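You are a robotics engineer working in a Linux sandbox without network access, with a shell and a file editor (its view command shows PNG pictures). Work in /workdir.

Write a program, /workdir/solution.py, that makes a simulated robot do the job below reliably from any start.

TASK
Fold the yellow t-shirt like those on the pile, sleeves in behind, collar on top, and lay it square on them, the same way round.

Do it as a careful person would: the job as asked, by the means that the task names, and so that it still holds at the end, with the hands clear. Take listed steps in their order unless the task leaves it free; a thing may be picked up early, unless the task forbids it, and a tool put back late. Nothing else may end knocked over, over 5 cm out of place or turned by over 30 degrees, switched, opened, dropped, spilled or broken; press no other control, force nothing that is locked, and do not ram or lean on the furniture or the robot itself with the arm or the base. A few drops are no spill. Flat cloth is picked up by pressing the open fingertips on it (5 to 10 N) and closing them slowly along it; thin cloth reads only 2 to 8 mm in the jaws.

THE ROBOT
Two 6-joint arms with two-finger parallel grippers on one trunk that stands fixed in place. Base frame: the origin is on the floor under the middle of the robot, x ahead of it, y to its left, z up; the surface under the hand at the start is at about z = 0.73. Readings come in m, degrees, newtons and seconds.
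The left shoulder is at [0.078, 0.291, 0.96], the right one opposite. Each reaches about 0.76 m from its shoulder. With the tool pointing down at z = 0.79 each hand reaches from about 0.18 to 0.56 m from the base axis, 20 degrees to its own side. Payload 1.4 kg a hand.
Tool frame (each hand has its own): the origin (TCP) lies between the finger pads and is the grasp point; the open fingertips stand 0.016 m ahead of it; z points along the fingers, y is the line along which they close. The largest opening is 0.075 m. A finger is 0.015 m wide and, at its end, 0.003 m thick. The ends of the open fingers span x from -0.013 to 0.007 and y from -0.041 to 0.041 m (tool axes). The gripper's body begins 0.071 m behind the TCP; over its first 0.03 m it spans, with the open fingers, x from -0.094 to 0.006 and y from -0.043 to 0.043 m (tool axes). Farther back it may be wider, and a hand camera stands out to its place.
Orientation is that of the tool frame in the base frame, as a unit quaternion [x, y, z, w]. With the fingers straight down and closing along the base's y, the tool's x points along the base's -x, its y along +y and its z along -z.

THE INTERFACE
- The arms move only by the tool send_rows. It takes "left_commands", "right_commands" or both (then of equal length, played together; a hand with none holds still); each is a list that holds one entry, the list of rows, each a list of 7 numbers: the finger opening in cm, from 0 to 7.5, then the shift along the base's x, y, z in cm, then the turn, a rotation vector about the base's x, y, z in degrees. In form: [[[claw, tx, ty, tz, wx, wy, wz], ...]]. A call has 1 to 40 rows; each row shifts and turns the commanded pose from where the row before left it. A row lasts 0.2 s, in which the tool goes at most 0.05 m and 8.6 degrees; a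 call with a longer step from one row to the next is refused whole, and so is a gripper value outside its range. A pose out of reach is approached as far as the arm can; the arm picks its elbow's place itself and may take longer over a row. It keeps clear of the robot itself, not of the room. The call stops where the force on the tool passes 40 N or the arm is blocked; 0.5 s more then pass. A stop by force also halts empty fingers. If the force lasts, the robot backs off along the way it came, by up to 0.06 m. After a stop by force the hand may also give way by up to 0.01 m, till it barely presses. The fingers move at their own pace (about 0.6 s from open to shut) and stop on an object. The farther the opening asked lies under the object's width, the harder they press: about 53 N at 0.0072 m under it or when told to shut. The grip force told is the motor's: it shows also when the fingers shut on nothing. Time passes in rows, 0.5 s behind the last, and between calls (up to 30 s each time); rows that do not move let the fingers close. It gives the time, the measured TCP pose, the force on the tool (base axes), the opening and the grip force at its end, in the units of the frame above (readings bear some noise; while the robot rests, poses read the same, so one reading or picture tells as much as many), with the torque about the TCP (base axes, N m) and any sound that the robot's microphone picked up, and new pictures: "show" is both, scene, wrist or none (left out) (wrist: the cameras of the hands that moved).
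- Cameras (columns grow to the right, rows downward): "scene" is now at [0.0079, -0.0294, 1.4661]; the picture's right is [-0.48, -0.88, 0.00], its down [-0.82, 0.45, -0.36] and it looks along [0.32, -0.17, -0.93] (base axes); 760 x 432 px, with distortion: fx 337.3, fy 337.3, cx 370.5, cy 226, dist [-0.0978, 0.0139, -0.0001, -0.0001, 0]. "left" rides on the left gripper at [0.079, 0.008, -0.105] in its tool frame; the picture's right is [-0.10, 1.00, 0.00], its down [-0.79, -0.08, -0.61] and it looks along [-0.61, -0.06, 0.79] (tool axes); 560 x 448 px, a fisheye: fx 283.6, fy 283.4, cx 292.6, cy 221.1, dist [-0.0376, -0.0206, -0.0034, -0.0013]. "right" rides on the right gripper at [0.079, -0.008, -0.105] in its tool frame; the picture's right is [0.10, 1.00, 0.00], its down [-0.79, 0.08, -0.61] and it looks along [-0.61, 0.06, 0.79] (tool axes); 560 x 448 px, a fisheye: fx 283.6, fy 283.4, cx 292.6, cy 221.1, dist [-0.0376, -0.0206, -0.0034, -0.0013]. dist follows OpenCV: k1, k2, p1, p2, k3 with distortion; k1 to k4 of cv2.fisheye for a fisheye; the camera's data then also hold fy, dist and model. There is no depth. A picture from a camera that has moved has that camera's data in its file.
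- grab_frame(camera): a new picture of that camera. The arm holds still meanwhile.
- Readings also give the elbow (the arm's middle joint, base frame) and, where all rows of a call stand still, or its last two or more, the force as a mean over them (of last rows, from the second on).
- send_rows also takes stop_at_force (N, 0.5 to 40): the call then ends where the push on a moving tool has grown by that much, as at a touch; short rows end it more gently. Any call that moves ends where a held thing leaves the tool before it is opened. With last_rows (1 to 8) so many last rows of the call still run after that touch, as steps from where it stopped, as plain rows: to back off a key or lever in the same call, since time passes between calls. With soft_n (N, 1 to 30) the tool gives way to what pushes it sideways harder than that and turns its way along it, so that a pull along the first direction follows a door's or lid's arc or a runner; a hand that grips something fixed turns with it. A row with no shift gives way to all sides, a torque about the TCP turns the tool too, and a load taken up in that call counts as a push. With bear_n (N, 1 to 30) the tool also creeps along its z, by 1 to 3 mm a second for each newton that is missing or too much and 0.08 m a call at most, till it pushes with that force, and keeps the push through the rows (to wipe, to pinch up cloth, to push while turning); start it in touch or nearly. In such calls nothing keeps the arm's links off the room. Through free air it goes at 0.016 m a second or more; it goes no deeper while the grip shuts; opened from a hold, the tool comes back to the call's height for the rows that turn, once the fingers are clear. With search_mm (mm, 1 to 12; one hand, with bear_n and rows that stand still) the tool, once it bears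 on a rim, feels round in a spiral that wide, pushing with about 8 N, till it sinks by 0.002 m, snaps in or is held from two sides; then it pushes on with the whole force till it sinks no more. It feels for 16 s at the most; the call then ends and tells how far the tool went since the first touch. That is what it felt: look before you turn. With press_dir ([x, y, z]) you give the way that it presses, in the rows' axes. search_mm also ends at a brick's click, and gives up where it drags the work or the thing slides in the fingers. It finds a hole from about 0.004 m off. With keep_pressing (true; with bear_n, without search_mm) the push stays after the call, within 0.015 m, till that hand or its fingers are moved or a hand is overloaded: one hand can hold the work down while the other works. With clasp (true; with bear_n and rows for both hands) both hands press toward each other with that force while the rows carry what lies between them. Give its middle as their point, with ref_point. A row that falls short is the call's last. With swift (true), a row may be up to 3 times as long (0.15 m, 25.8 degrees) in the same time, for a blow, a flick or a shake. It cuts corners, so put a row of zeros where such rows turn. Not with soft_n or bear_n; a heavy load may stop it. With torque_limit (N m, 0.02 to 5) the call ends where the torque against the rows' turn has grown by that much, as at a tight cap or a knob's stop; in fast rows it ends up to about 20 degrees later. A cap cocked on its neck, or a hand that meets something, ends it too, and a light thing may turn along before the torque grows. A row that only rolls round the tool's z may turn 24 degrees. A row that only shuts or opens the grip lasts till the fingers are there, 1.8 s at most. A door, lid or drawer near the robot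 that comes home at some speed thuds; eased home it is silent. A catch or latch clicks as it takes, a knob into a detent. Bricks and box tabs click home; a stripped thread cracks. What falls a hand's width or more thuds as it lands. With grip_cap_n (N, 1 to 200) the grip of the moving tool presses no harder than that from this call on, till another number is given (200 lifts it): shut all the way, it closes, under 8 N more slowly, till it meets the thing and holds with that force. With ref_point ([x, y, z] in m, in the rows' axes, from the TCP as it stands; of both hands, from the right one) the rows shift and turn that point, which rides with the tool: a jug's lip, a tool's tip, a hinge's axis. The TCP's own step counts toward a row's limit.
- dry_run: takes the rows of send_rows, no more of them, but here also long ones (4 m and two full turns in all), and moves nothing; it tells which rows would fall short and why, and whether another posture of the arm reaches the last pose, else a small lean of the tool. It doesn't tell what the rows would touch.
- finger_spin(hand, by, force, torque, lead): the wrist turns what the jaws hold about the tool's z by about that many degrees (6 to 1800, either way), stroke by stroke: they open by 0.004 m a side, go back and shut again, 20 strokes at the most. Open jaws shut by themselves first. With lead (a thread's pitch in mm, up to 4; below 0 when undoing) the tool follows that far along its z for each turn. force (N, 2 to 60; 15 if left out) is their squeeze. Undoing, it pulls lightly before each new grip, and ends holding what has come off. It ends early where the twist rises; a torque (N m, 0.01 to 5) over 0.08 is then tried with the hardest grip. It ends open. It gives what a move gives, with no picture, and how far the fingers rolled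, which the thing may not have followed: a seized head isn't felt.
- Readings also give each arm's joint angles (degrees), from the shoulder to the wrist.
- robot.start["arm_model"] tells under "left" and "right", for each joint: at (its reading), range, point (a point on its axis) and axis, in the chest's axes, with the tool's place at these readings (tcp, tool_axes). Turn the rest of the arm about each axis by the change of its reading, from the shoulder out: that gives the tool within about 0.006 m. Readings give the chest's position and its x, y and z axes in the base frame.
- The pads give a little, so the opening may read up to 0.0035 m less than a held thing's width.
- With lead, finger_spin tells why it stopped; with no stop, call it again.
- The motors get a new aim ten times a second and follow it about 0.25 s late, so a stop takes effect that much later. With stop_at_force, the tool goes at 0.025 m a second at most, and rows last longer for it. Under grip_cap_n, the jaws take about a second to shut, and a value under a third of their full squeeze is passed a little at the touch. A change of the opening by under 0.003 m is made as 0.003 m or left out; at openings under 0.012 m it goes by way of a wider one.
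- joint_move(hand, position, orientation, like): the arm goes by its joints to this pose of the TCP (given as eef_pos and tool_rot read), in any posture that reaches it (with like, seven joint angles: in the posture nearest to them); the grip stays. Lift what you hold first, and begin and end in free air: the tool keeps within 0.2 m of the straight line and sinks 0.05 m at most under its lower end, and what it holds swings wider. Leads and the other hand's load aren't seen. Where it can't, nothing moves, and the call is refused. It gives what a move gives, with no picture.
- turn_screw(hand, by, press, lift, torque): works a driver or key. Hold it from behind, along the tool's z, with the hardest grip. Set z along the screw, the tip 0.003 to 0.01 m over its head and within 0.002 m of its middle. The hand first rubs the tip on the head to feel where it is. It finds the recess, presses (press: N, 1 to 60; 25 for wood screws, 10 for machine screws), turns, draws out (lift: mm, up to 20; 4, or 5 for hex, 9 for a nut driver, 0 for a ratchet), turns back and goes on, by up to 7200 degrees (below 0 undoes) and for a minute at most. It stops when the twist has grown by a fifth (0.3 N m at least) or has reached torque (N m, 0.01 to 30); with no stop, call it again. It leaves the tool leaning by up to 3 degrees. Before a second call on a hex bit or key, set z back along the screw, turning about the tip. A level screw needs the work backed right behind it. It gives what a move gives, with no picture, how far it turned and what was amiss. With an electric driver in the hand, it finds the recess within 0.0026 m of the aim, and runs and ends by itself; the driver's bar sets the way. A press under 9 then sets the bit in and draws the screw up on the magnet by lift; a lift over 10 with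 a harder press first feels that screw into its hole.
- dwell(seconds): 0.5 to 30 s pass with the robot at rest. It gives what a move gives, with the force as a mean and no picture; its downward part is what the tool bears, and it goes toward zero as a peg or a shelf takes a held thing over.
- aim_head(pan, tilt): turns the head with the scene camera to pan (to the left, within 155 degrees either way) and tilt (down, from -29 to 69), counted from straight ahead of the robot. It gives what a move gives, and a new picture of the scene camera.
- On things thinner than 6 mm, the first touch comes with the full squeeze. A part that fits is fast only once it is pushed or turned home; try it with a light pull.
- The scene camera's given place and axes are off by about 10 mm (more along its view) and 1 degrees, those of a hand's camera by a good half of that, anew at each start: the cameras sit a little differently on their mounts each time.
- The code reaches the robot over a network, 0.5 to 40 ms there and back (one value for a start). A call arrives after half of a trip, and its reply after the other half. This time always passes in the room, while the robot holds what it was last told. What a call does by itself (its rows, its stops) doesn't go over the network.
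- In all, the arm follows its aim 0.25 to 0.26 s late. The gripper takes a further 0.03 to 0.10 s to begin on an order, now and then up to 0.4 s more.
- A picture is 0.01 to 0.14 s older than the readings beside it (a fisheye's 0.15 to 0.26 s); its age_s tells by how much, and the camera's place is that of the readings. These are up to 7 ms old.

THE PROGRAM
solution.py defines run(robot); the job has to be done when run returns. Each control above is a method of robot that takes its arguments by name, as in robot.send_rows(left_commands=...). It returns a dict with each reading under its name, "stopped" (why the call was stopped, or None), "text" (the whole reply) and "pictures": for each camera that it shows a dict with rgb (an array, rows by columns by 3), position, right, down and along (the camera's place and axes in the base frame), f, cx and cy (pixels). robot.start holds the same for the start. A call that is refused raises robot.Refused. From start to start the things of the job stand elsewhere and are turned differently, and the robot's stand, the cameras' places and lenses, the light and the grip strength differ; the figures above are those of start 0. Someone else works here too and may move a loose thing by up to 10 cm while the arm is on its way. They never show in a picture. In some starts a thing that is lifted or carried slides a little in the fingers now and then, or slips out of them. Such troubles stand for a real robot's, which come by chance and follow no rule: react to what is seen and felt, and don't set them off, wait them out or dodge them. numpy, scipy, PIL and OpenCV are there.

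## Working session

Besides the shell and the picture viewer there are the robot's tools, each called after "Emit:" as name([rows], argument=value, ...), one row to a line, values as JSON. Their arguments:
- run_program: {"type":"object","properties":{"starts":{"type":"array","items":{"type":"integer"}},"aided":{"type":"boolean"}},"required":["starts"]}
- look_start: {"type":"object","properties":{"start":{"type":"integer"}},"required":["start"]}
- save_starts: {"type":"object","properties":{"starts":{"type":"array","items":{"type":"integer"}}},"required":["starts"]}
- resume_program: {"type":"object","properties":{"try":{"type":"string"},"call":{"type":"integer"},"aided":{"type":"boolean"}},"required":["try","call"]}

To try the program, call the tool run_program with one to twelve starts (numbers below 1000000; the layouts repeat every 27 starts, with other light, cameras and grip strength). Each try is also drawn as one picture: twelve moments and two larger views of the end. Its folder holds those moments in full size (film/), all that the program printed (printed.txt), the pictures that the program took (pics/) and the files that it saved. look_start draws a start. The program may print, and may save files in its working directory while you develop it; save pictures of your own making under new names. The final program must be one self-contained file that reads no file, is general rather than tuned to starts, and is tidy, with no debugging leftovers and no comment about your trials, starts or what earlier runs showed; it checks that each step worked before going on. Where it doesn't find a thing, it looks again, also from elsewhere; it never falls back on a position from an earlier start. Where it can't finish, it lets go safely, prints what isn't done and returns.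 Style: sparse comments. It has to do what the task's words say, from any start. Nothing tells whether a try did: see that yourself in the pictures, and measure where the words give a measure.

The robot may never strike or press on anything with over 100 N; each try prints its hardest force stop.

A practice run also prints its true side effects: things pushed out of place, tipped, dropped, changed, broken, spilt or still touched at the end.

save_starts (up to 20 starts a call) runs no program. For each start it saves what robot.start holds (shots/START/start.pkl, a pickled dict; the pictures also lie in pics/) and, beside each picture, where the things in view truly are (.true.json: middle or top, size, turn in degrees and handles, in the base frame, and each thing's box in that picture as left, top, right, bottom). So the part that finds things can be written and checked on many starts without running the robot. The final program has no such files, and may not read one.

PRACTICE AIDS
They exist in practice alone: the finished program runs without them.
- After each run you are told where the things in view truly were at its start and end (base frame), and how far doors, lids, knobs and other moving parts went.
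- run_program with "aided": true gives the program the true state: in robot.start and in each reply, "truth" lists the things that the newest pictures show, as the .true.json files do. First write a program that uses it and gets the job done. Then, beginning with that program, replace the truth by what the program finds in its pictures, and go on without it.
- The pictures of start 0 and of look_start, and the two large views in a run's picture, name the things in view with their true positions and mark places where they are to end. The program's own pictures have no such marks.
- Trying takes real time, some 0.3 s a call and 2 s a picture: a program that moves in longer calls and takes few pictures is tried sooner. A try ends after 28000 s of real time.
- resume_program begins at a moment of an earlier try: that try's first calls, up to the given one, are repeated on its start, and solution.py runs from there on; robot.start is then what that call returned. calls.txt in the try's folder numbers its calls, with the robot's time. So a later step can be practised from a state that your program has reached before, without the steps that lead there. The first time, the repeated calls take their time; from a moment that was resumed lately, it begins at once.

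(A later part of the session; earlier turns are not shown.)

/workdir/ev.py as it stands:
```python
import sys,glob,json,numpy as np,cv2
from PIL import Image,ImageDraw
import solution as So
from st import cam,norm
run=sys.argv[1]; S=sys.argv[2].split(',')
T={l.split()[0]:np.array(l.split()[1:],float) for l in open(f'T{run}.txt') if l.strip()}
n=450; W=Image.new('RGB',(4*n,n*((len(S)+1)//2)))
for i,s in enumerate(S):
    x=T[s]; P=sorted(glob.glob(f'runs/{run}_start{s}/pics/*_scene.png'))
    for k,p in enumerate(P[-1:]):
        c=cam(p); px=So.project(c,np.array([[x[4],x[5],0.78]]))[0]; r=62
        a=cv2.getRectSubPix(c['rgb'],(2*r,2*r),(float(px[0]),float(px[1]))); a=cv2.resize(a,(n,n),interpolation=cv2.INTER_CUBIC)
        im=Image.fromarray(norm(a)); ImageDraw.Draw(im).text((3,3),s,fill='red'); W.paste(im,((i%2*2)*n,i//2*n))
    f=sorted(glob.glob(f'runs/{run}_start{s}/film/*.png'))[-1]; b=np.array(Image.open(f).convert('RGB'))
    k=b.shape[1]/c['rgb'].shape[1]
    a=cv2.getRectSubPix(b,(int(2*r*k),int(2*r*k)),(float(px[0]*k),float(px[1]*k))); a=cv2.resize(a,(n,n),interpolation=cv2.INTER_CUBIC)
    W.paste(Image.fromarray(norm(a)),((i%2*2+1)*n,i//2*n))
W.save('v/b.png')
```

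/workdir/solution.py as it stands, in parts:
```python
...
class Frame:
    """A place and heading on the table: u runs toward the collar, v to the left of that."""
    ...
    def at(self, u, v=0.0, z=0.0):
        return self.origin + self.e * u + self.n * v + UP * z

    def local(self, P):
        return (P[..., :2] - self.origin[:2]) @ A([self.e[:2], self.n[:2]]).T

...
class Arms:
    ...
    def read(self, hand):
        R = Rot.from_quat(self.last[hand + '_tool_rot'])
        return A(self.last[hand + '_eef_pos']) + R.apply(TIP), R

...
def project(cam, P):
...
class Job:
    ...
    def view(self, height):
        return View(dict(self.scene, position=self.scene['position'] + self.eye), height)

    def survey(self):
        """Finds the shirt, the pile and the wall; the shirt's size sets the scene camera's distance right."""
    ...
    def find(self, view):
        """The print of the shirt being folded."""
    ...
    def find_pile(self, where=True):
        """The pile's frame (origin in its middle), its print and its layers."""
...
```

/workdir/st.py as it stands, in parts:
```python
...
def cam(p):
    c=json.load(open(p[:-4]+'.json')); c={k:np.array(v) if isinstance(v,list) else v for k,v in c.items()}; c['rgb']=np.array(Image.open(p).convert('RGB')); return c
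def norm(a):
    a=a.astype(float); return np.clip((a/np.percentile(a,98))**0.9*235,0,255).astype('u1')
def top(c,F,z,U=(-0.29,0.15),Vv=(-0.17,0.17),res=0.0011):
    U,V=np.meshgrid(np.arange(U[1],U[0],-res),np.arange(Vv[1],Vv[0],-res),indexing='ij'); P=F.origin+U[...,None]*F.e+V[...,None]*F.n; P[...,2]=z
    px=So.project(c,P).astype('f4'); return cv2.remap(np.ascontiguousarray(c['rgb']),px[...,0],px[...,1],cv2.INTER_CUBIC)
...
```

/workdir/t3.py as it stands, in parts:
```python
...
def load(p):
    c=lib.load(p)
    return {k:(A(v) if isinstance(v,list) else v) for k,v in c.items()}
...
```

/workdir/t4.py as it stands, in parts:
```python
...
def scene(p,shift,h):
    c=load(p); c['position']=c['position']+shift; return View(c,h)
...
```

View /workdir/v/a.png

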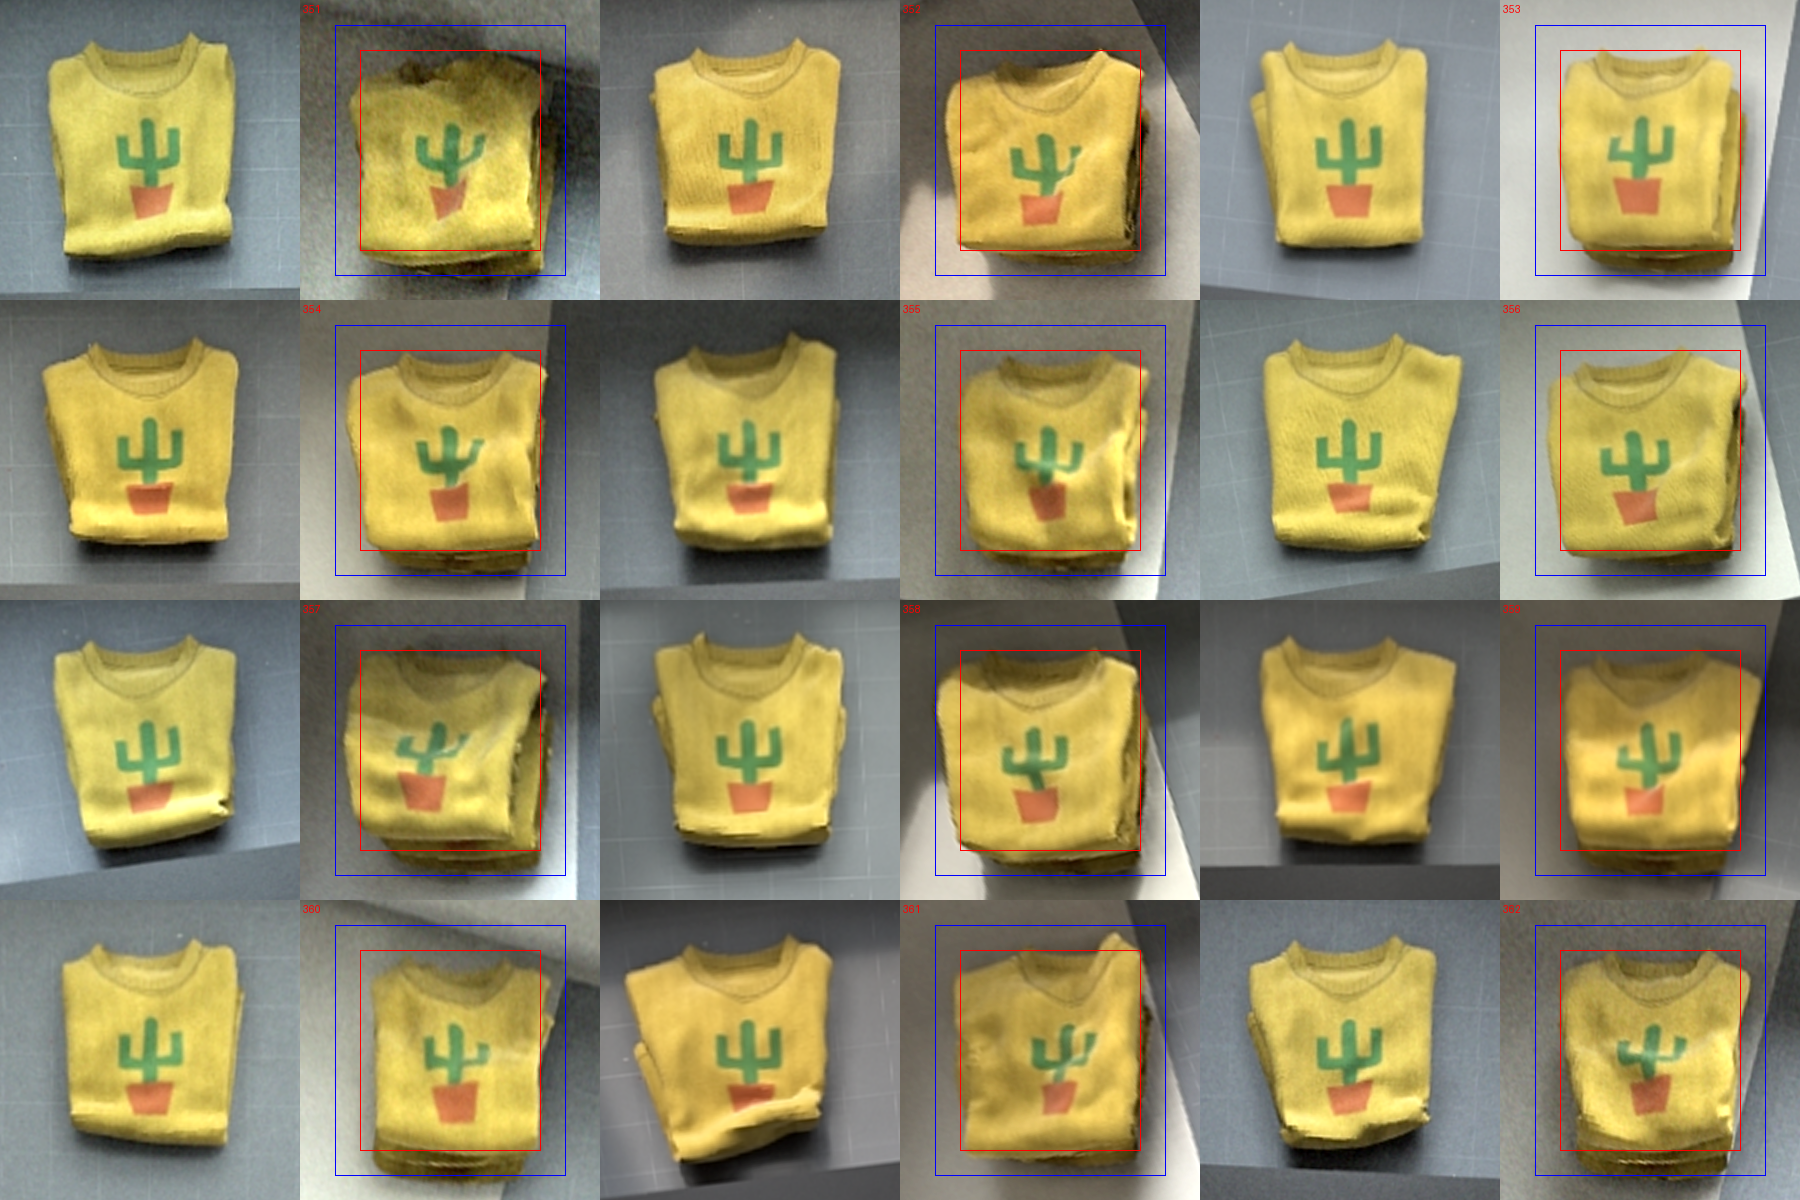

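```bash
cd /workdir && python3 ev.py 052 351,356,357,359,360,361; for s in 351 360; do echo $s; awk '{printf "%s:%.1f ", $1, $2-p; p=$2}' runs/052_start$s/calls.txt; echo; ls runs/052_start$s/pics | grep png | tr '\n' ' '; echo; done
```

```text
351
1:1.2 2:1.9 3:3.7 4:2.2 5:0.8 6:1.3 7:8.0 8:2.3 9:1.1 10:1.5 11:2.1 12:3.5 13:3.9 14:2.5 15:2.7 16:3.8 17:1.0 18:1.3 19:2.3 20:2.4 21:1.2 22:1.3 23:2.2 24:3.3 25:4.2 26:1.0 27:3.4 28:3.7 29:1.7 30:3.9 31:3.4 32:4.1 33:2.1 34:3.1 35:10.6 36:4.9 37:3.3 38:6.3 39:1.3 40:3.9 41:2.0 42:0.9 43:1.4 44:1.7 45:1.7 46:0.9 47:2.6 48:1.6 49:2.3 50:6.3 51:2.6 52:5.0 53:3.5 54:3.9 55:4.5 56:2.9 
000_left.png 000_right.png 000_scene.png 001_scene.png 002_scene.png 003_left.png 003_right.png 004_left.png 004_right.png 010_left.png 010_right.png 019_scene.png 020_left.png 020_right.png 025_left.png 025_right.png 035_scene.png 036_left.png 036_right.png 045_scene.png 046_left.png 049_scene.png 050_left.png 050_right.png 053_left.png 053_right.png 064_scene.png 069_scene.png 073_scene.png 
360
1:1.2 2:2.2 3:4.0 4:2.0 5:0.8 6:1.3 7:2.3 8:2.4 9:1.0 10:1.9 11:2.1 12:3.4 13:4.0 14:2.3 15:2.7 16:3.7 17:0.8 18:1.3 19:8.0 20:2.5 21:1.3 22:1.3 23:2.6 24:3.8 25:3.7 26:2.4 27:2.9 28:3.7 29:1.8 30:3.9 31:3.7 32:4.3 33:2.2 34:3.1 35:4.7 36:1.3 37:3.9 38:2.1 39:0.9 40:2.0 41:1.7 42:1.8 43:0.9 44:3.1 45:1.1 46:2.3 47:6.1 48:2.6 49:5.3 50:3.4 
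000_left.png 000_right.png 000_scene.png 001_scene.png 002_scene.png 003_left.png 003_right.png 004_left.png 004_right.png 009_left.png 009_right.png 019_scene.png 020_left.png 020_right.png 026_left.png 026_right.png 036_scene.png 037_left.png 037_right.png 046_scene.png 047_left.png 047_right.png 050_left.png 050_right.png 061_scene.png 066_scene.png 
```

View /workdir/v/b.png

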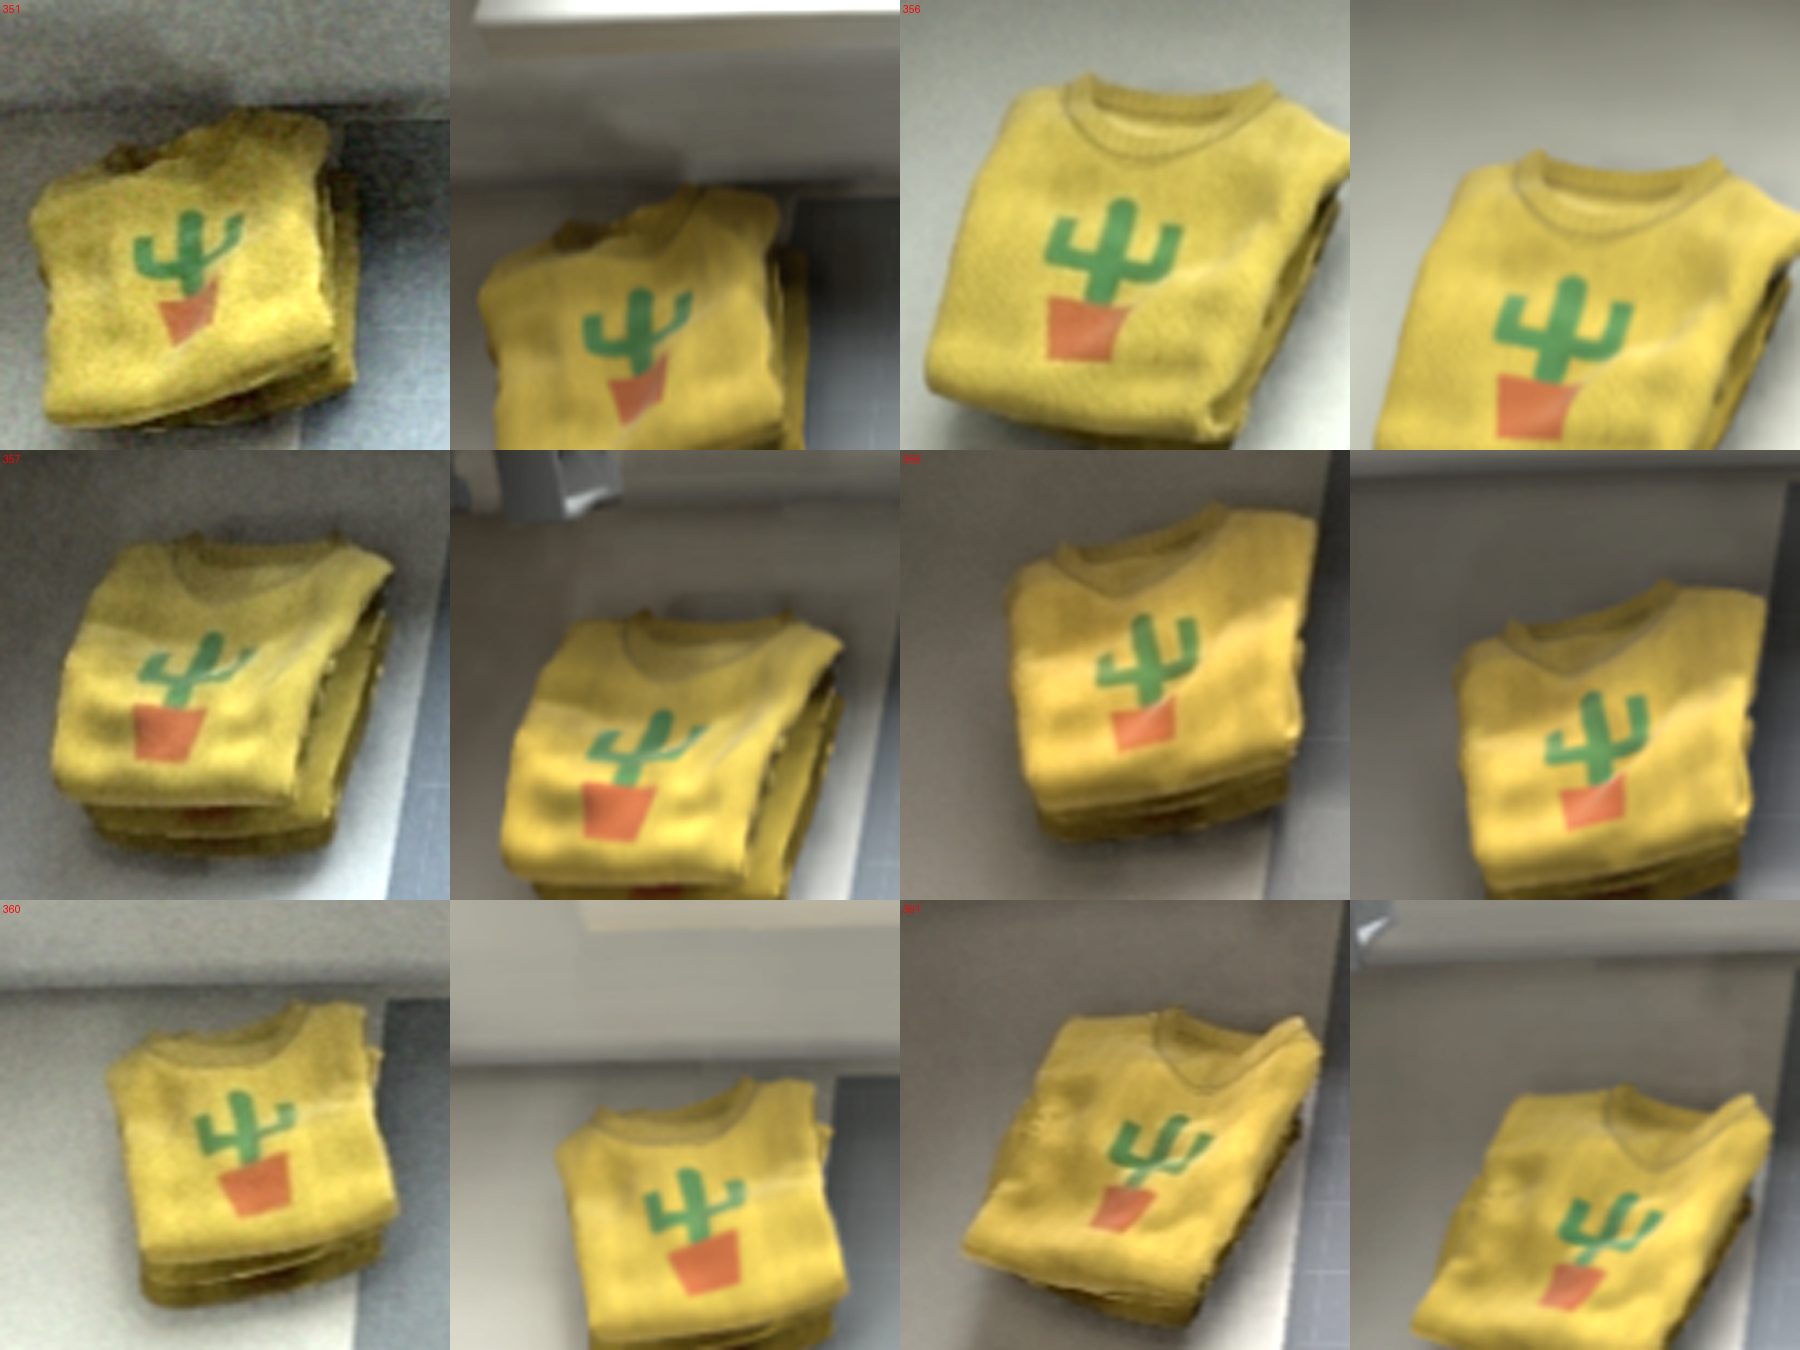

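```bash
cd /workdir && python3 st.py 48_307,52_361,52_356,48_306 && python3 - <<'E'
import glob,numpy as np,cv2
from PIL import Image,ImageDraw
from st import cam,norm
import solution as So
A=Image.open('v/a.png'); W=Image.new('RGB',(1860,800+372)); W.paste(A,(0,0))
P=sorted(glob.glob('runs/052_start351/pics/*_scene.png'))[-5:]
for k,p in enumerate(P):
    c=cam(p); px=So.project(c,np.array([[0.47,0.3,0.78]]))[0]; r=75
    if k==2: px=So.project(c,np.array([[0.36,0.0,0.85]]))[0]
    a=cv2.resize(cv2.getRectSubPix(c['rgb'],(2*r,2*r),(float(px[0]),float(px[1]))),(372,372),interpolation=cv2.INTER_CUBIC)
    im=Image.fromarray(norm(a)); ImageDraw.Draw(im).text((3,3),p[-13:],fill='red'); W.paste(im,(k*372,800))
W.save('v/b.png')
E
```

```text
(no output)
```

View /workdir/v/b.png

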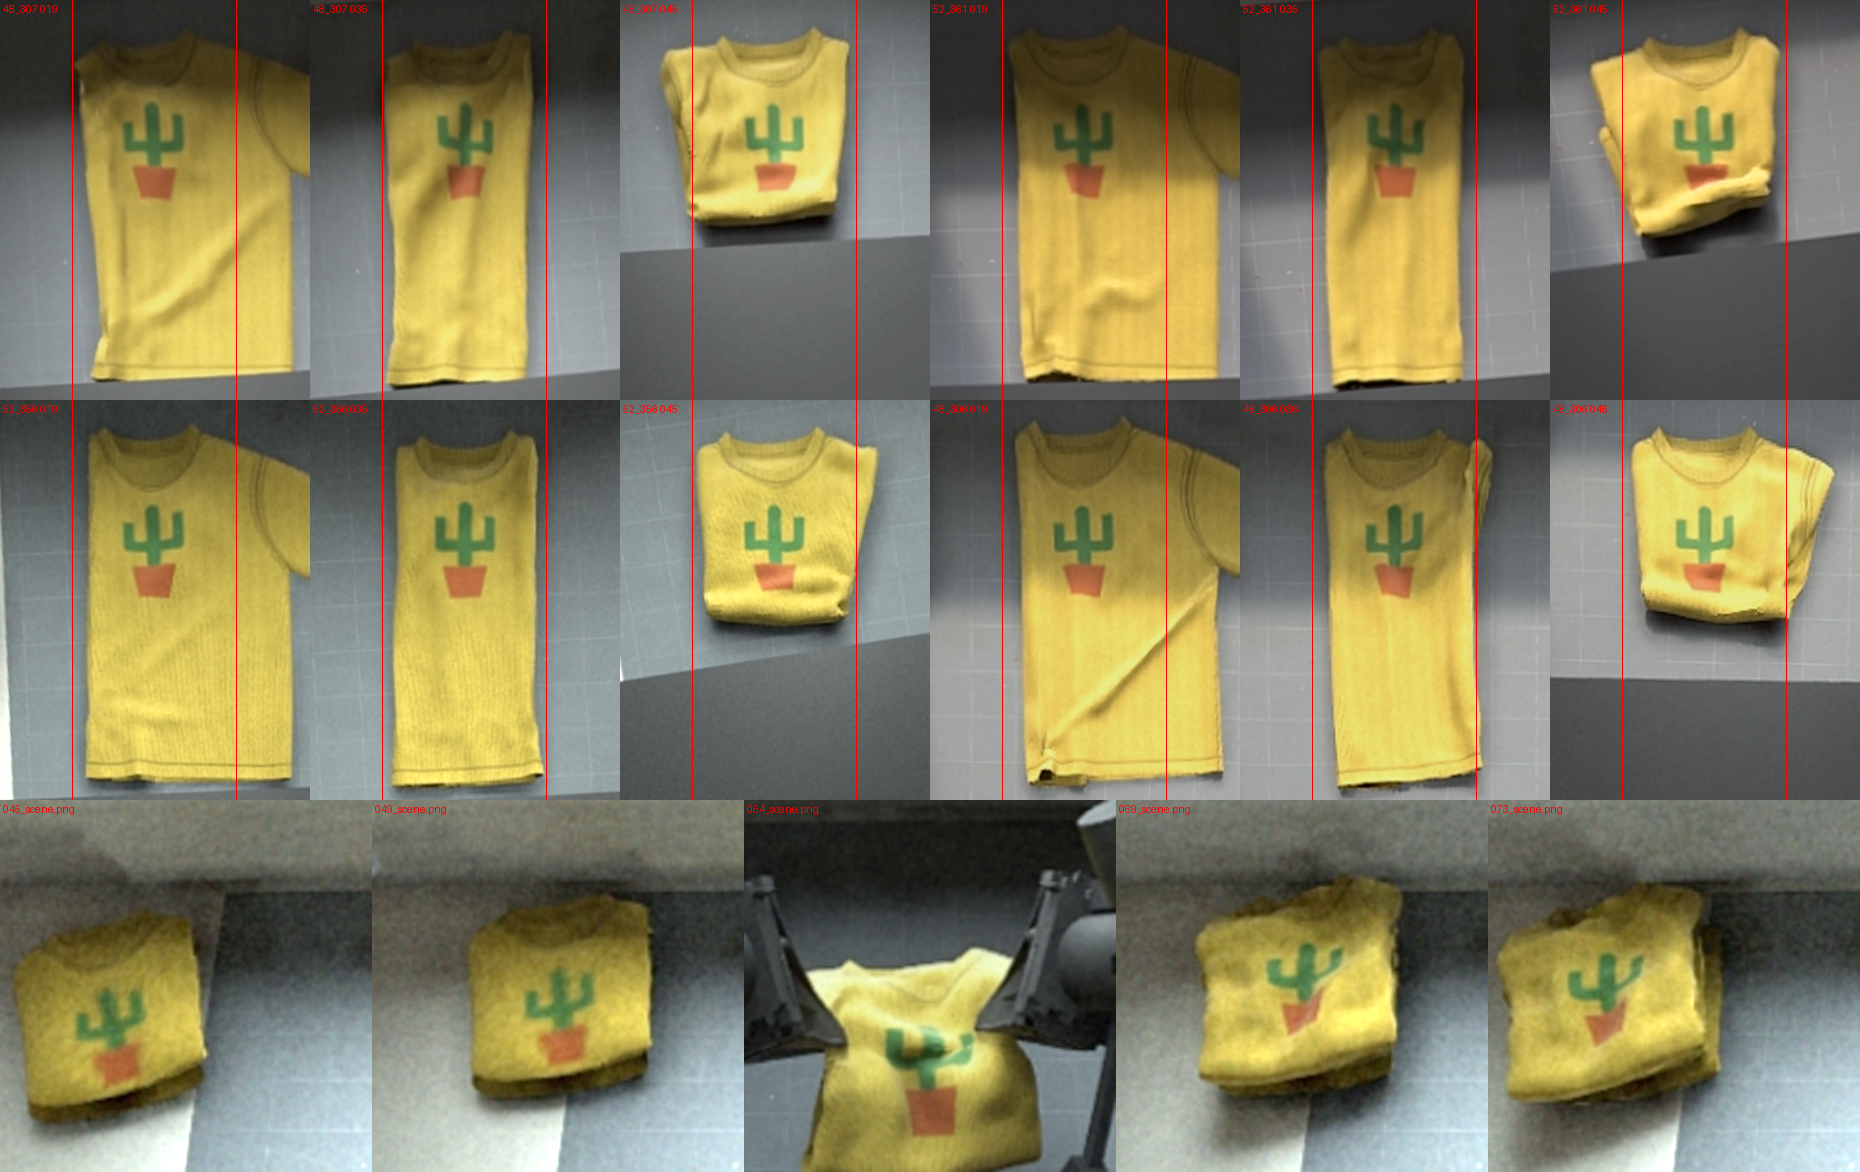

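```bash
cd /workdir && cat > wc.py <<'E'
import sys,glob,re,json,pickle,numpy as np
import solution as So
from st import cam
out=[]
for d in sorted(glob.glob('runs/04[24679]_start*')):
    L=open(d+'/log.txt').read(); s=int(d.split('start')[1])
    pl=re.findall(r'#pile (\[\S+) (\S+) (.*)',L)
    if not pl or '\nstack' not in L: continue
    F=So.Frame(eval(pl[-1][0]),float(pl[-1][1]))
    if F.origin[0]<0.43: continue
    P=sorted(glob.glob(d+'/pics/*_scene.png'))
    class R: start=pickle.load(open('shots/0/start.pkl','rb'))
    j=So.Job(R); j.scene=cam(P[2]); j.survey(); w=j.room.wall
    t=re.search(r'#truth corners (\S+) own (\S+) neck (\S+) top (\S+) pile (.*)',L[L.index('\nstack'):]); C=np.array(eval(t[1]))*1000
    gap=w-max(F.at(0.1,v)[0] for v in (-0.09,0.09)); g0=w-max(So.Frame(eval(pl[0][0]),float(pl[0][1])).at(0.1,v)[0] for v in (-0.09,0.09))
    st=[l for l in L.split('\n') if l.startswith('stack')][0]
    out.append((gap,'%-13s L%2d wall %.3f gap0 %3.0f gap %3.0f mid %3.0f head %3.0f push %-16s neck %s u %4.0f..%3.0f ang %s'%(d[5:],s%27,w,g0*1000,gap*1000,(w-F.at(0.1)[0])*1000,F.heading,re.sub(r'np.float64|[()]','',pl[0][2])[:16],t[3],C[:,0].min(),C[:,0].max(),re.findall(r'\((.*?)\)',st))))
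for o in sorted(out): print(o[1])
E
time python3 wc.py
```

```text
049_start324  L 0 wall 0.627 gap0  41 gap   5 mid  28 head  15 push -0.03, -10.0     neck [0.079,0.002] u -104.. 56 ang ['13 22 -41', '11 43 40']
047_start108  L 0 wall 0.629 gap0  40 gap  19 mid  43 head  15 push -0.03, -10.0     neck [0.062,-0.011] u -110.. 59 ang ['15 11 -68', '13 41 47']
044_start108  L 0 wall 0.629 gap0  40 gap  19 mid  44 head  16 push -0.03, -10.0     neck [0.087,-0.013] u -107.. 84 ang ['15 11 -69', '12 40 47']
046_start108  L 0 wall 0.629 gap0  40 gap  21 mid  44 head  15 push -0.03, -10.0     neck [0.084,-0.027] u -108.. 97 ang ['14 14 -56', '10 38 47']
042_start108  L 0 wall 0.629 gap0  40 gap  28 mid  49 head  14 push -0.030 -10.000   neck [0.375,0.011] u  204..371 ang ['11 17 -34', '9 34 58']
042_start132  L24 wall 0.679 gap0  35 gap  31 mid  45 head  -9 push -0.180 -15.000   neck [0.412,0.02] u  242..397 ang ['-7 32 -23', '-7 23 56']
047_start240  L24 wall 0.697 gap0  42 gap  32 mid  38 head  -4 push -0.1949999999999 neck [0.09,0.004] u  -94..103 ang ['-2 29 -30', '-2 30 63']
049_start333  L 9 wall 0.709 gap0  44 gap  46 mid  59 head   8 push -0.03, -10.0     neck [0.091,0.018] u  -91.. 86 ang ['6 17 -34', '7 25 46']
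044_start117  L 9 wall 0.697 gap0  39 gap  47 mid  53 head   4 push -0.03, -10.0     neck [0.091,-0.01] u  -98.. 75 ang ['3 20 -28', '3 25 43']
047_start225  L 9 wall 0.671 gap0  43 gap  50 mid  57 head   5 push -0.03, -10.0     neck [0.084,0.009] u -101.. 67 ang ['3 19 -30', '4 22 45']
044_start127  L19 wall 0.643 gap0  66 gap  74 mid  74 head   0 push -0.03, -5.0      neck [0.094,-0.004] u -114..100 ang ['0 20 -34', '1 24 55']
042_start127  L19 wall 0.643 gap0  66 gap  74 mid  74 head  -0 push -0.030 -5.000    neck [0.377,0.028] u  213..378 ang ['0 20 -34', '0 21 51']
046_start130  L22 wall 0.739 gap0 110 gap 101 mid 138 head  24 push -0.03, -10.0     neck [0.091,0.005] u -104.. 72 ang ['22 12 -34', '20 36 65']
042_start115  L 7 wall 0.743 gap0 106 gap 106 mid 131 head -16 push 0 0              neck [0.466,-0.007] u  298..455 ang ['-14 16 -31', '-14 17 53']
047_start217  L 1 wall 0.765 gap0 117 gap 117 mid 158 head -27 push None             neck [0.096,0.011] u  -96.. 94 ang ['-25 17 -20', '-25 17 62']
042_start109  L 1 wall 0.739 gap0 120 gap 120 mid 161 head -27 push 0 0              neck [0.45,-0.016] u  277..443 ang ['-25 15 -20', '-25 14 56']
049_start341  L17 wall 0.767 gap0 139 gap 146 mid 187 head -27 push -0.135, -10.0    neck [0.096,0.006] u  -79.. 83 ang ['-25 19 -34', '-24 14 48']
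042_start125  L17 wall 0.757 gap0 126 gap 152 mid 186 head -22 push -0.120 -5.000    neck [0.457,0.013] u  279..467 ang ['-19 13 -28', '-20 14 54']
047_start233  L17 wall 0.739 gap0 134 gap 158 mid 196 head -25 push -0.135, -10.0    neck [0.086,0.002] u  -98.. 86 ang ['-23 12 -27', '-22 14 55']
046_start125  L17 wall 0.757 gap0 127 gap 163 mid 196 head -21 push -0.15, -5.0      neck [0.099,0.009] u  -84.. 84 ang ['-19 12 -33', '-19 14 47']
044_start125  L17 wall 0.757 gap0 127 gap 164 mid 198 head -22 push -0.15, -5.0      neck [0.092,0.003] u  -83.. 83 ang ['-21 12 -33', '-19 14 47']
real	0m11.178s
user	0m11.625s
sys	0m1.183s
```

```bash
cd /workdir && for d in 047_start108 049_start324 046_start108 047_start225 049_start333; do echo == $d; sed -n '/#length/,/#packet/p' runs/$d/log.txt | grep -E "#effort|#pile|push_pile|posture|truth|locate|bring" | sed -E 's/#truth corners.*pile/#truth pile/; s/np.float64//g' | cut -c1-200; done
```

```text
== 047_start108
  #effort ((2386.855230099308), 0, 0)
  #effort ((663.4015442145034), (0.03), (10.0))
  #pile [0.468,0.354,0.73] 16.129 ((-0.03), (-10.0))
push_pile        r1448 t101.2 | l 0.421 0.490 0.794 (106 1 -6) e[-2,1,8] Fz 0 g 75.0/0
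   locate l change [4,24] d [14,14,0] rot [0,-1,2] k 0.98 n 85
push_pile        r1456 t105.3 | l 0.444 0.436 0.872 (96 -1 0) e[-3,-3,-8] Fz -2 g 75.0/0
look_push_pile   r1462 t108.8 | l 0.350 0.317 1.081 (1 50 0) e[3,1,1] Fz 1 g 75.0/0 | r 0.365 -0.304 1.083 (0 49 0) e[-3,0,-3] Fz -2 g 30.0/0
  #truth pile [([0.497, 0.33], 13.0), ([0.49, 0.336], 11.0)]
  #effort ((748.4437743408218), 0, 0)
  #effort ((599.0116967906765), (0.03), (10.0))
  #pile [0.483,0.326,0.73] 13.746 ((-0.03), (-10.0))
push_pile        r1473 t115.0 | l 0.439 0.440 0.794 (103 -1 -5) e[1,3,4] Fz 1 g 75.0/0
   locate l change [2,3] d [15,18,0] rot [0,-1,0] k 0.89 n 100
push_pile        r1480 t119.1 | l 0.457 0.400 0.872 (93 -10 1) e[-6,-6,-8] Fz -2 g 74.7/0
look_push_pile   r1485 t122.4 | l 0.345 0.312 1.081 (1 50 0) e[0,2,1] Fz 2 g 74.7/0 | r 0.366 -0.304 1.084 (0 49 0) e[-3,0,-2] Fz -1 g 30.0/0
  #truth pile [([0.504, 0.298], 15.0), ([0.497, 0.303], 12.0)]
  #effort ((714.76944822261), 0, 0)
  #effort ((714.76944822261), 0, 0)
  #pile [0.49,0.295,0.73] 15.395 None
bring_pile       r1495 t127.7 | l 0.464 0.328 0.836 (14 17 -34) e[3,2,5] Fz 1 g 14.7/0 | r 0.512 0.268 0.842 (12 37 54) e[0,-2,5] Fz 1 g 15.0/0
   locate l change [-19,-15] d [-3,4,2] rot [-4,-1,3] k 0.85 n 273
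   locate r change [-6,7] d [-14,-19,-2] rot [-2,2,-1] k 1.00 n 245
bring_pile       r1498 t130.1 | l 0.445 0.346 0.912 (16 15 -34) e[0,-4,-8] Fz -1 g 14.7/0 | r 0.490 0.243 0.918 (12 30 52) e[-5,3,-5] Fz -1 g 15.0/0
  #effort ((637.4530487594699), 0, 0)
  #effort ((637.4530487594699), 0, 0)
== 049_start324
  #effort ((1599.5015313852227), 0, 0)
  #effort ((611.7697437626972), (0.03), (10.0))
  #pile [0.464,0.347,0.73] 17.085 ((-0.03), (-10.0))
push_pile        r866 t95.5 | l 0.434 0.491 0.791 (107 0 -6) e[-1,1,6] Fz 1 g 74.9/0
   locate l change [9,23] d [-1,4,0] rot [0,-1,2] k 0.94 n 85
push_pile        r870 t99.6 | l 0.456 0.437 0.872 (97 -3 0) e[0,-5,-8] Fz -3 g 74.9/0
look_push_pile   r874 t102.9 | l 0.364 0.328 1.082 (1 50 0) e[3,3,2] Fz -1 g 74.9/0 | r 0.365 -0.301 1.083 (0 49 0) e[-3,-2,-3] Fz -2 g 29.7/0
  #truth pile [([0.495, 0.333], 16.0), ([0.488, 0.339], 13.0)]
  #effort ((821.6084418460364), 0, 0)
  #effort ((577.3291137675882), (0.03), (10.0))
  #pile [0.476,0.323,0.73] 16.897 ((-0.03), (-10.0))
push_pile        r885 t110.4 | l 0.444 0.444 0.798 (106 -2 -4) e[4,1,8] Fz 2 g 74.9/0
   locate l change [4,5] d [3,10,0] rot [0,-1,1] k 0.91 n 98
push_pile        r889 t114.4 | l 0.459 0.404 0.870 (96 -11 1) e[-2,-7,-9] Fz -2 g 74.9/0
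look_push_pile   r894 t117.7 | l 0.356 0.320 1.081 (0 49 0) e[1,0,1] Fz 1 g 74.9/0 | r 0.365 -0.301 1.084 (0 49 0) e[-2,-2,-2] Fz -2 g 29.7/0
  #truth pile [([0.505, 0.302], 16.0), ([0.498, 0.308], 13.0)]
  #effort ((759.1577802783075), 0, 0)
  #effort ((717.7255369743522), (0.03), (10.0))
  #pile [0.488,0.293,0.73] 16.535 ((-0.03), (-10.0))
push_pile        r902 t124.2 | l 0.447 0.408 0.795 (105 -11 0) e[2,1,5] Fz 1 g 74.9/0
   locate l change [-10,-5] d [-5,6,1] rot [-2,0,1] k 0.88 n 124
push_pile        r907 t128.1 | l 0.484 0.383 0.881 (96 -12 0) e[0,-3,2] Fz -1 g 74.9/0
look_push_pile   r912 t131.4 | l 0.362 0.324 1.081 (0 49 0) e[-1,1,2] Fz 2 g 74.9/0 | r 0.366 -0.302 1.085 (0 50 0) e[-2,-2,-2] Fz -1 g 29.7/0
  #truth pile [([0.52, 0.277], 15.0), ([0.514, 0.281], 12.0)]
  #pile [0.502,0.269,0.73] 14.981 None
bring_pile       r920 t136.2 | l 0.495 0.313 0.841 (14 22 -35) e[2,1,11] Fz 0 g 15.2/0 | r 0.527 0.246 0.848 (10 42 52) e[3,-3,11] Fz 1 g 14.5/0
   locate l change [-2,-9] d [-5,-2,3] rot [-4,-3,3] k 0.88 n 225
   locate r change [-8,10] d [-16,-21,-1] rot [-2,2,-1] k 0.97 n 246
bring_pile       r923 t138.4 | l 0.459 0.329 0.914 (15 20 -34) e[-1,-1,-5] Fz -1 g 15.2/0 | r 0.505 0.213 0.906 (12 31 48) e[-1,-3,-16] Fz -1 g 14.5/0
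== 046_start108
  #effort ((1453.6156360966258), 0, 0)
  #effort ((588.470227507734), (0.03), (10.0))
  #pile [0.468,0.354,0.73] 15.745 ((-0.03), (-10.0))
push_pile        r1096 t107.8 | l 0.431 0.485 0.790 (105 1 -6) e[2,0,5] Fz 2 g 75.0/0
   locate l change [6,20] d [10,13,0] rot [0,-1,2] k 0.97 n 91
push_pile        r1101 t111.7 | l 0.448 0.437 0.871 (96 -1 0) e[-2,-3,-9] Fz -2 g 75.0/0
look_push_pile   r1108 t115.0 | l 0.351 0.320 1.078 (1 49 0) e[2,3,-2] Fz -2 g 75.0/0 | r 0.363 -0.306 1.082 (0 49 0) e[-2,1,-4] Fz -2 g 30.0/0
  #truth pile [([0.494, 0.331], 14.0), ([0.487, 0.336], 11.0)]
  #effort ((624.4966486074161), 0, 0)
  #effort ((527.2226679302174), (0.03), (10.0))
  #pile [0.48,0.326,0.73] 13.655 ((-0.03), (-10.0))
push_pile        r1121 t122.7 | l 0.442 0.441 0.795 (103 0 -5) e[3,2,5] Fz 2 g 75.0/0
   locate l change [2,4] d [13,17,0] rot [0,-1,1] k 0.89 n 104
push_pile        r1127 t126.6 | l 0.460 0.406 0.873 (93 -10 0) e[-1,-2,-7] Fz -1 g 75.0/0
look_push_pile   r1133 t130.0 | l 0.346 0.311 1.081 (0 50 0) e[1,-1,2] Fz 1 g 75.0/0 | r 0.364 -0.305 1.084 (0 49 0) e[-2,2,-2] Fz -2 g 30.0/0
  #truth pile [([0.502, 0.3], 14.0), ([0.496, 0.305], 11.0)]
  #effort ((616.7751121227229), 0, 0)
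  #effort ((616.7751121227229), 0, 0)
  #pile [0.488,0.296,0.73] 14.748 None
bring_pile       r1144 t135.9 | l 0.463 0.330 0.836 (13 17 -34) e[3,2,6] Fz 1 g 15.0/0 | r 0.507 0.267 0.842 (11 36 53) e[0,-2,5] Fz 1 g 15.0/0
   locate l change [-20,-13] d [-5,5,2] rot [-3,-1,3] k 0.85 n 273
   locate r change [-8,5] d [-14,-19,-2] rot [-2,2,-1] k 1.00 n 249
bring_pile       r1146 t137.7 | l 0.444 0.350 0.910 (15 15 -34) e[1,0,-9] Fz -2 g 15.0/0 | r 0.489 0.240 0.911 (12 29 52) e[-1,-1,-11] Fz -2 g 15.0/0
  #effort ((564.9829692349722), 0, 0)
  #effort ((564.9829692349722), 0, 0)
== 047_start225
  #effort ((328.93535740588607), 0, 0)
  #effort ((315.9412151699663), (0.03), (10.0))
  #pile [0.508,0.249,0.73] 15.374 ((-0.03), (-10.0))
push_pile        r1429 t98.9 | l 0.489 0.368 0.799 (105 -11 0) e[1,3,6] Fz 2 g 74.9/0
   locate l change [-6,-14] d [-21,-5,1] rot [-2,0,-1] k 0.89 n 160
push_pile        r1435 t102.9 | l 0.520 0.351 0.872 (95 -12 0) e[-1,-2,-7] Fz -0 g 74.9/0
look_push_pile   r1440 t106.3 | l 0.380 0.332 1.077 (0 49 0) e[0,-1,-2] Fz 2 g 74.9/0 | r 0.377 -0.317 1.075 (0 49 0) e[-4,-1,-4] Fz -1 g 30.0/0
  #truth pile [([0.535, 0.221], 5.0), ([0.529, 0.226], 3.0)]
  #effort ((-62.856899261496125), 0, 0)
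  #effort ((-62.856899261496125), 0, 0)
  #pile [0.514,0.219,0.73] 4.884 None
bring_pile       r1451 t111.0 | l 0.528 0.276 0.834 (4 19 -34) e[-1,1,4] Fz 1 g 14.9/0 | r 0.535 0.182 0.833 (4 22 48) e[-5,1,2] Fz 0 g 14.0/0
   locate l change [4,3] d [-16,-1,1] rot [-1,-2,1] k 1.00 n 229
   locate r change [0,12] d [-21,-1,5] rot [5,-1,-3] k 0.97 n 274
bring_pile       r1454 t113.1 | l 0.492 0.284 0.909 (6 16 -34) e[-2,-2,-11] Fz -1 g 14.9/0 | r 0.512 0.149 0.910 (4 22 42) e[-2,2,-7] Fz -2 g 14.0/0
  #effort ((-177.7716875975026), 0, 0)
  #effort ((-177.7716875975026), 0, 0)
== 049_start333
  #effort ((388.02810305553055), 0, 0)
  #effort ((327.8278625463816), (0.03), (10.0))
  #pile [0.543,0.257,0.73] 17.271 ((-0.03), (-10.0))
push_pile        r944 t100.6 | l 0.485 0.366 0.798 (106 -11 0) e[1,3,5] Fz 2 g 75.0/0
   locate l change [-9,-16] d [12,3,2] rot [-3,-1,-2] k 0.88 n 163
push_pile        r950 t104.6 | l 0.519 0.350 0.868 (97 -12 0) e[-2,-1,-11] Fz -2 g 75.0/0
look_push_pile   r956 t107.9 | l 0.350 0.327 1.079 (0 49 0) e[2,2,1] Fz 3 g 75.0/0 | r 0.343 -0.327 1.073 (0 48 0) e[-4,0,-7] Fz -2 g 29.7/0
  #truth pile [([0.536, 0.221], 7.0), ([0.529, 0.228], 5.0)]
  #effort ((-24.82068423386187), 0, 0)
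  #effort ((-24.82068423386187), 0, 0)
  #pile [0.551,0.227,0.73] 8.246 None
bring_pile       r966 t112.8 | l 0.528 0.277 0.831 (8 16 -34) e[-3,3,1] Fz 1 g 15.0/0 | r 0.542 0.179 0.832 (8 25 49) e[-4,0,2] Fz 0 g 15.6/0
   locate l change [2,2] d [14,7,1] rot [-1,-2,1] k 0.99 n 239
   locate r change [0,11] d [13,8,5] rot [5,-1,-2] k 0.98 n 239
bring_pile       r969 t114.8 | l 0.497 0.280 0.908 (9 14 -34) e[-2,-3,-12] Fz -2 g 15.0/0 | r 0.520 0.150 0.911 (8 25 43) e[0,4,-6] Fz 1 g 15.6/0
  #effort ((-142.52643806357898), 0, 0)
  #effort ((-142.52643806357898), 0, 0)
```

```bash
cd /workdir && cat > pf.py <<'E'
import sys,glob,re,json,pickle,numpy as np,cv2
import solution as So
from st import cam,norm,top
from PIL import Image,ImageDraw
class R: start=pickle.load(open('shots/0/start.pkl','rb'))
D=sorted(glob.glob('runs/04[6789]_start*')+glob.glob('runs/05[02]_start*'),key=lambda d:int(d.split('start')[1])%27)
D=[d for d in D if int(d.split('start')[1])%27 in (0,9,24,19,10,3,22)]
W=Image.new('RGB',(1800,900)); k=0
for d in D:
    s=int(d.split('start')[1]); P=sorted(glob.glob(d+'/pics/*_scene.png'))
    j=So.Job(R); j.scene=cam(P[2]); j.survey()
    for p in P[3:6]: j.scene=cam(p); j.find(j.view(0.008))
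    F,mark,lay=j.find_pile(); mask=lay[-1].mask if hasattr(lay[-1],'mask') else None
    print('%-13s L%2d print in est %s head %.0f %.0f wallgap %.0f'%(d[5:],s%27,(F.local(mark.origin)*1000).round(),F.heading,mark.heading,1000*(j.room.wall-F.at(0.1)[0])))
    if k<18:
        c=dict(j.scene,position=j.scene['position']+j.eye); im=Image.fromarray(norm(top(c,F,0.769,(-0.15,0.15),(-0.15,0.15),0.001))); Dr=ImageDraw.Draw(im); Dr.rectangle([60,50,240,250],outline='red'); Dr.text((3,3),'%d L%d'%(s,s%27),fill='red'); W.paste(im,(k%6*300,k//6*300)); k+=1
W.save('v/b.png')
E
time python3 pf.py
```

```text
049_start324  L 0 print in est [-24.  -0.] head 17 18 wallgap 68
046_start108  L 0 print in est [-24.  -1.] head 16 19 wallgap 65
047_start108  L 0 print in est [-24.  -1.] head 16 18 wallgap 64
052_start351  L 0 print in est [-25.  -1.] head 17 18 wallgap 63
049_start327  L 3 print in est [-28.   1.] head 4 7 wallgap 167
048_start300  L 3 print in est [-28.   1.] head 4 8 wallgap 167
052_start354  L 3 print in est [-28.   1.] head 3 8 wallgap 161
047_start225  L 9 print in est [-23.  -3.] head 15 18 wallgap 67
048_start306  L 9 print in est [-27.  -3.] head 16 18 wallgap 76
049_start333  L 9 print in est [-27.  -2.] head 17 18 wallgap 70
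052_start360  L 9 print in est [-26.  -3.] head 15 17 wallgap 65
046_start118  L10 print in est [-30.   4.] head -7 -3 wallgap 148
049_start334  L10 print in est [-30.   4.] head -9 -4 wallgap 138
047_start118  L10 print in est [-30.   4.] head -8 -3 wallgap 147
048_start307  L10 print in est [-30.   4.] head -7 -3 wallgap 146
052_start361  L10 print in est [-29.   4.] head -8 -3 wallgap 149
050_start316  L19 print in est [-27.   1.] head 6 9 wallgap 75
046_start130  L22 print in est [-24.  -7.] head 32 35 wallgap 159
050_start319  L22 print in est [-25.  -6.] head 31 34 wallgap 155
047_start240  L24 print in est [-27.   3.] head 3 6 wallgap 47
050_start321  L24 print in est [-26.   4.] head 3 6 wallgap 51
real	0m20.177s
user	0m20.418s
sys	0m2.351s
```

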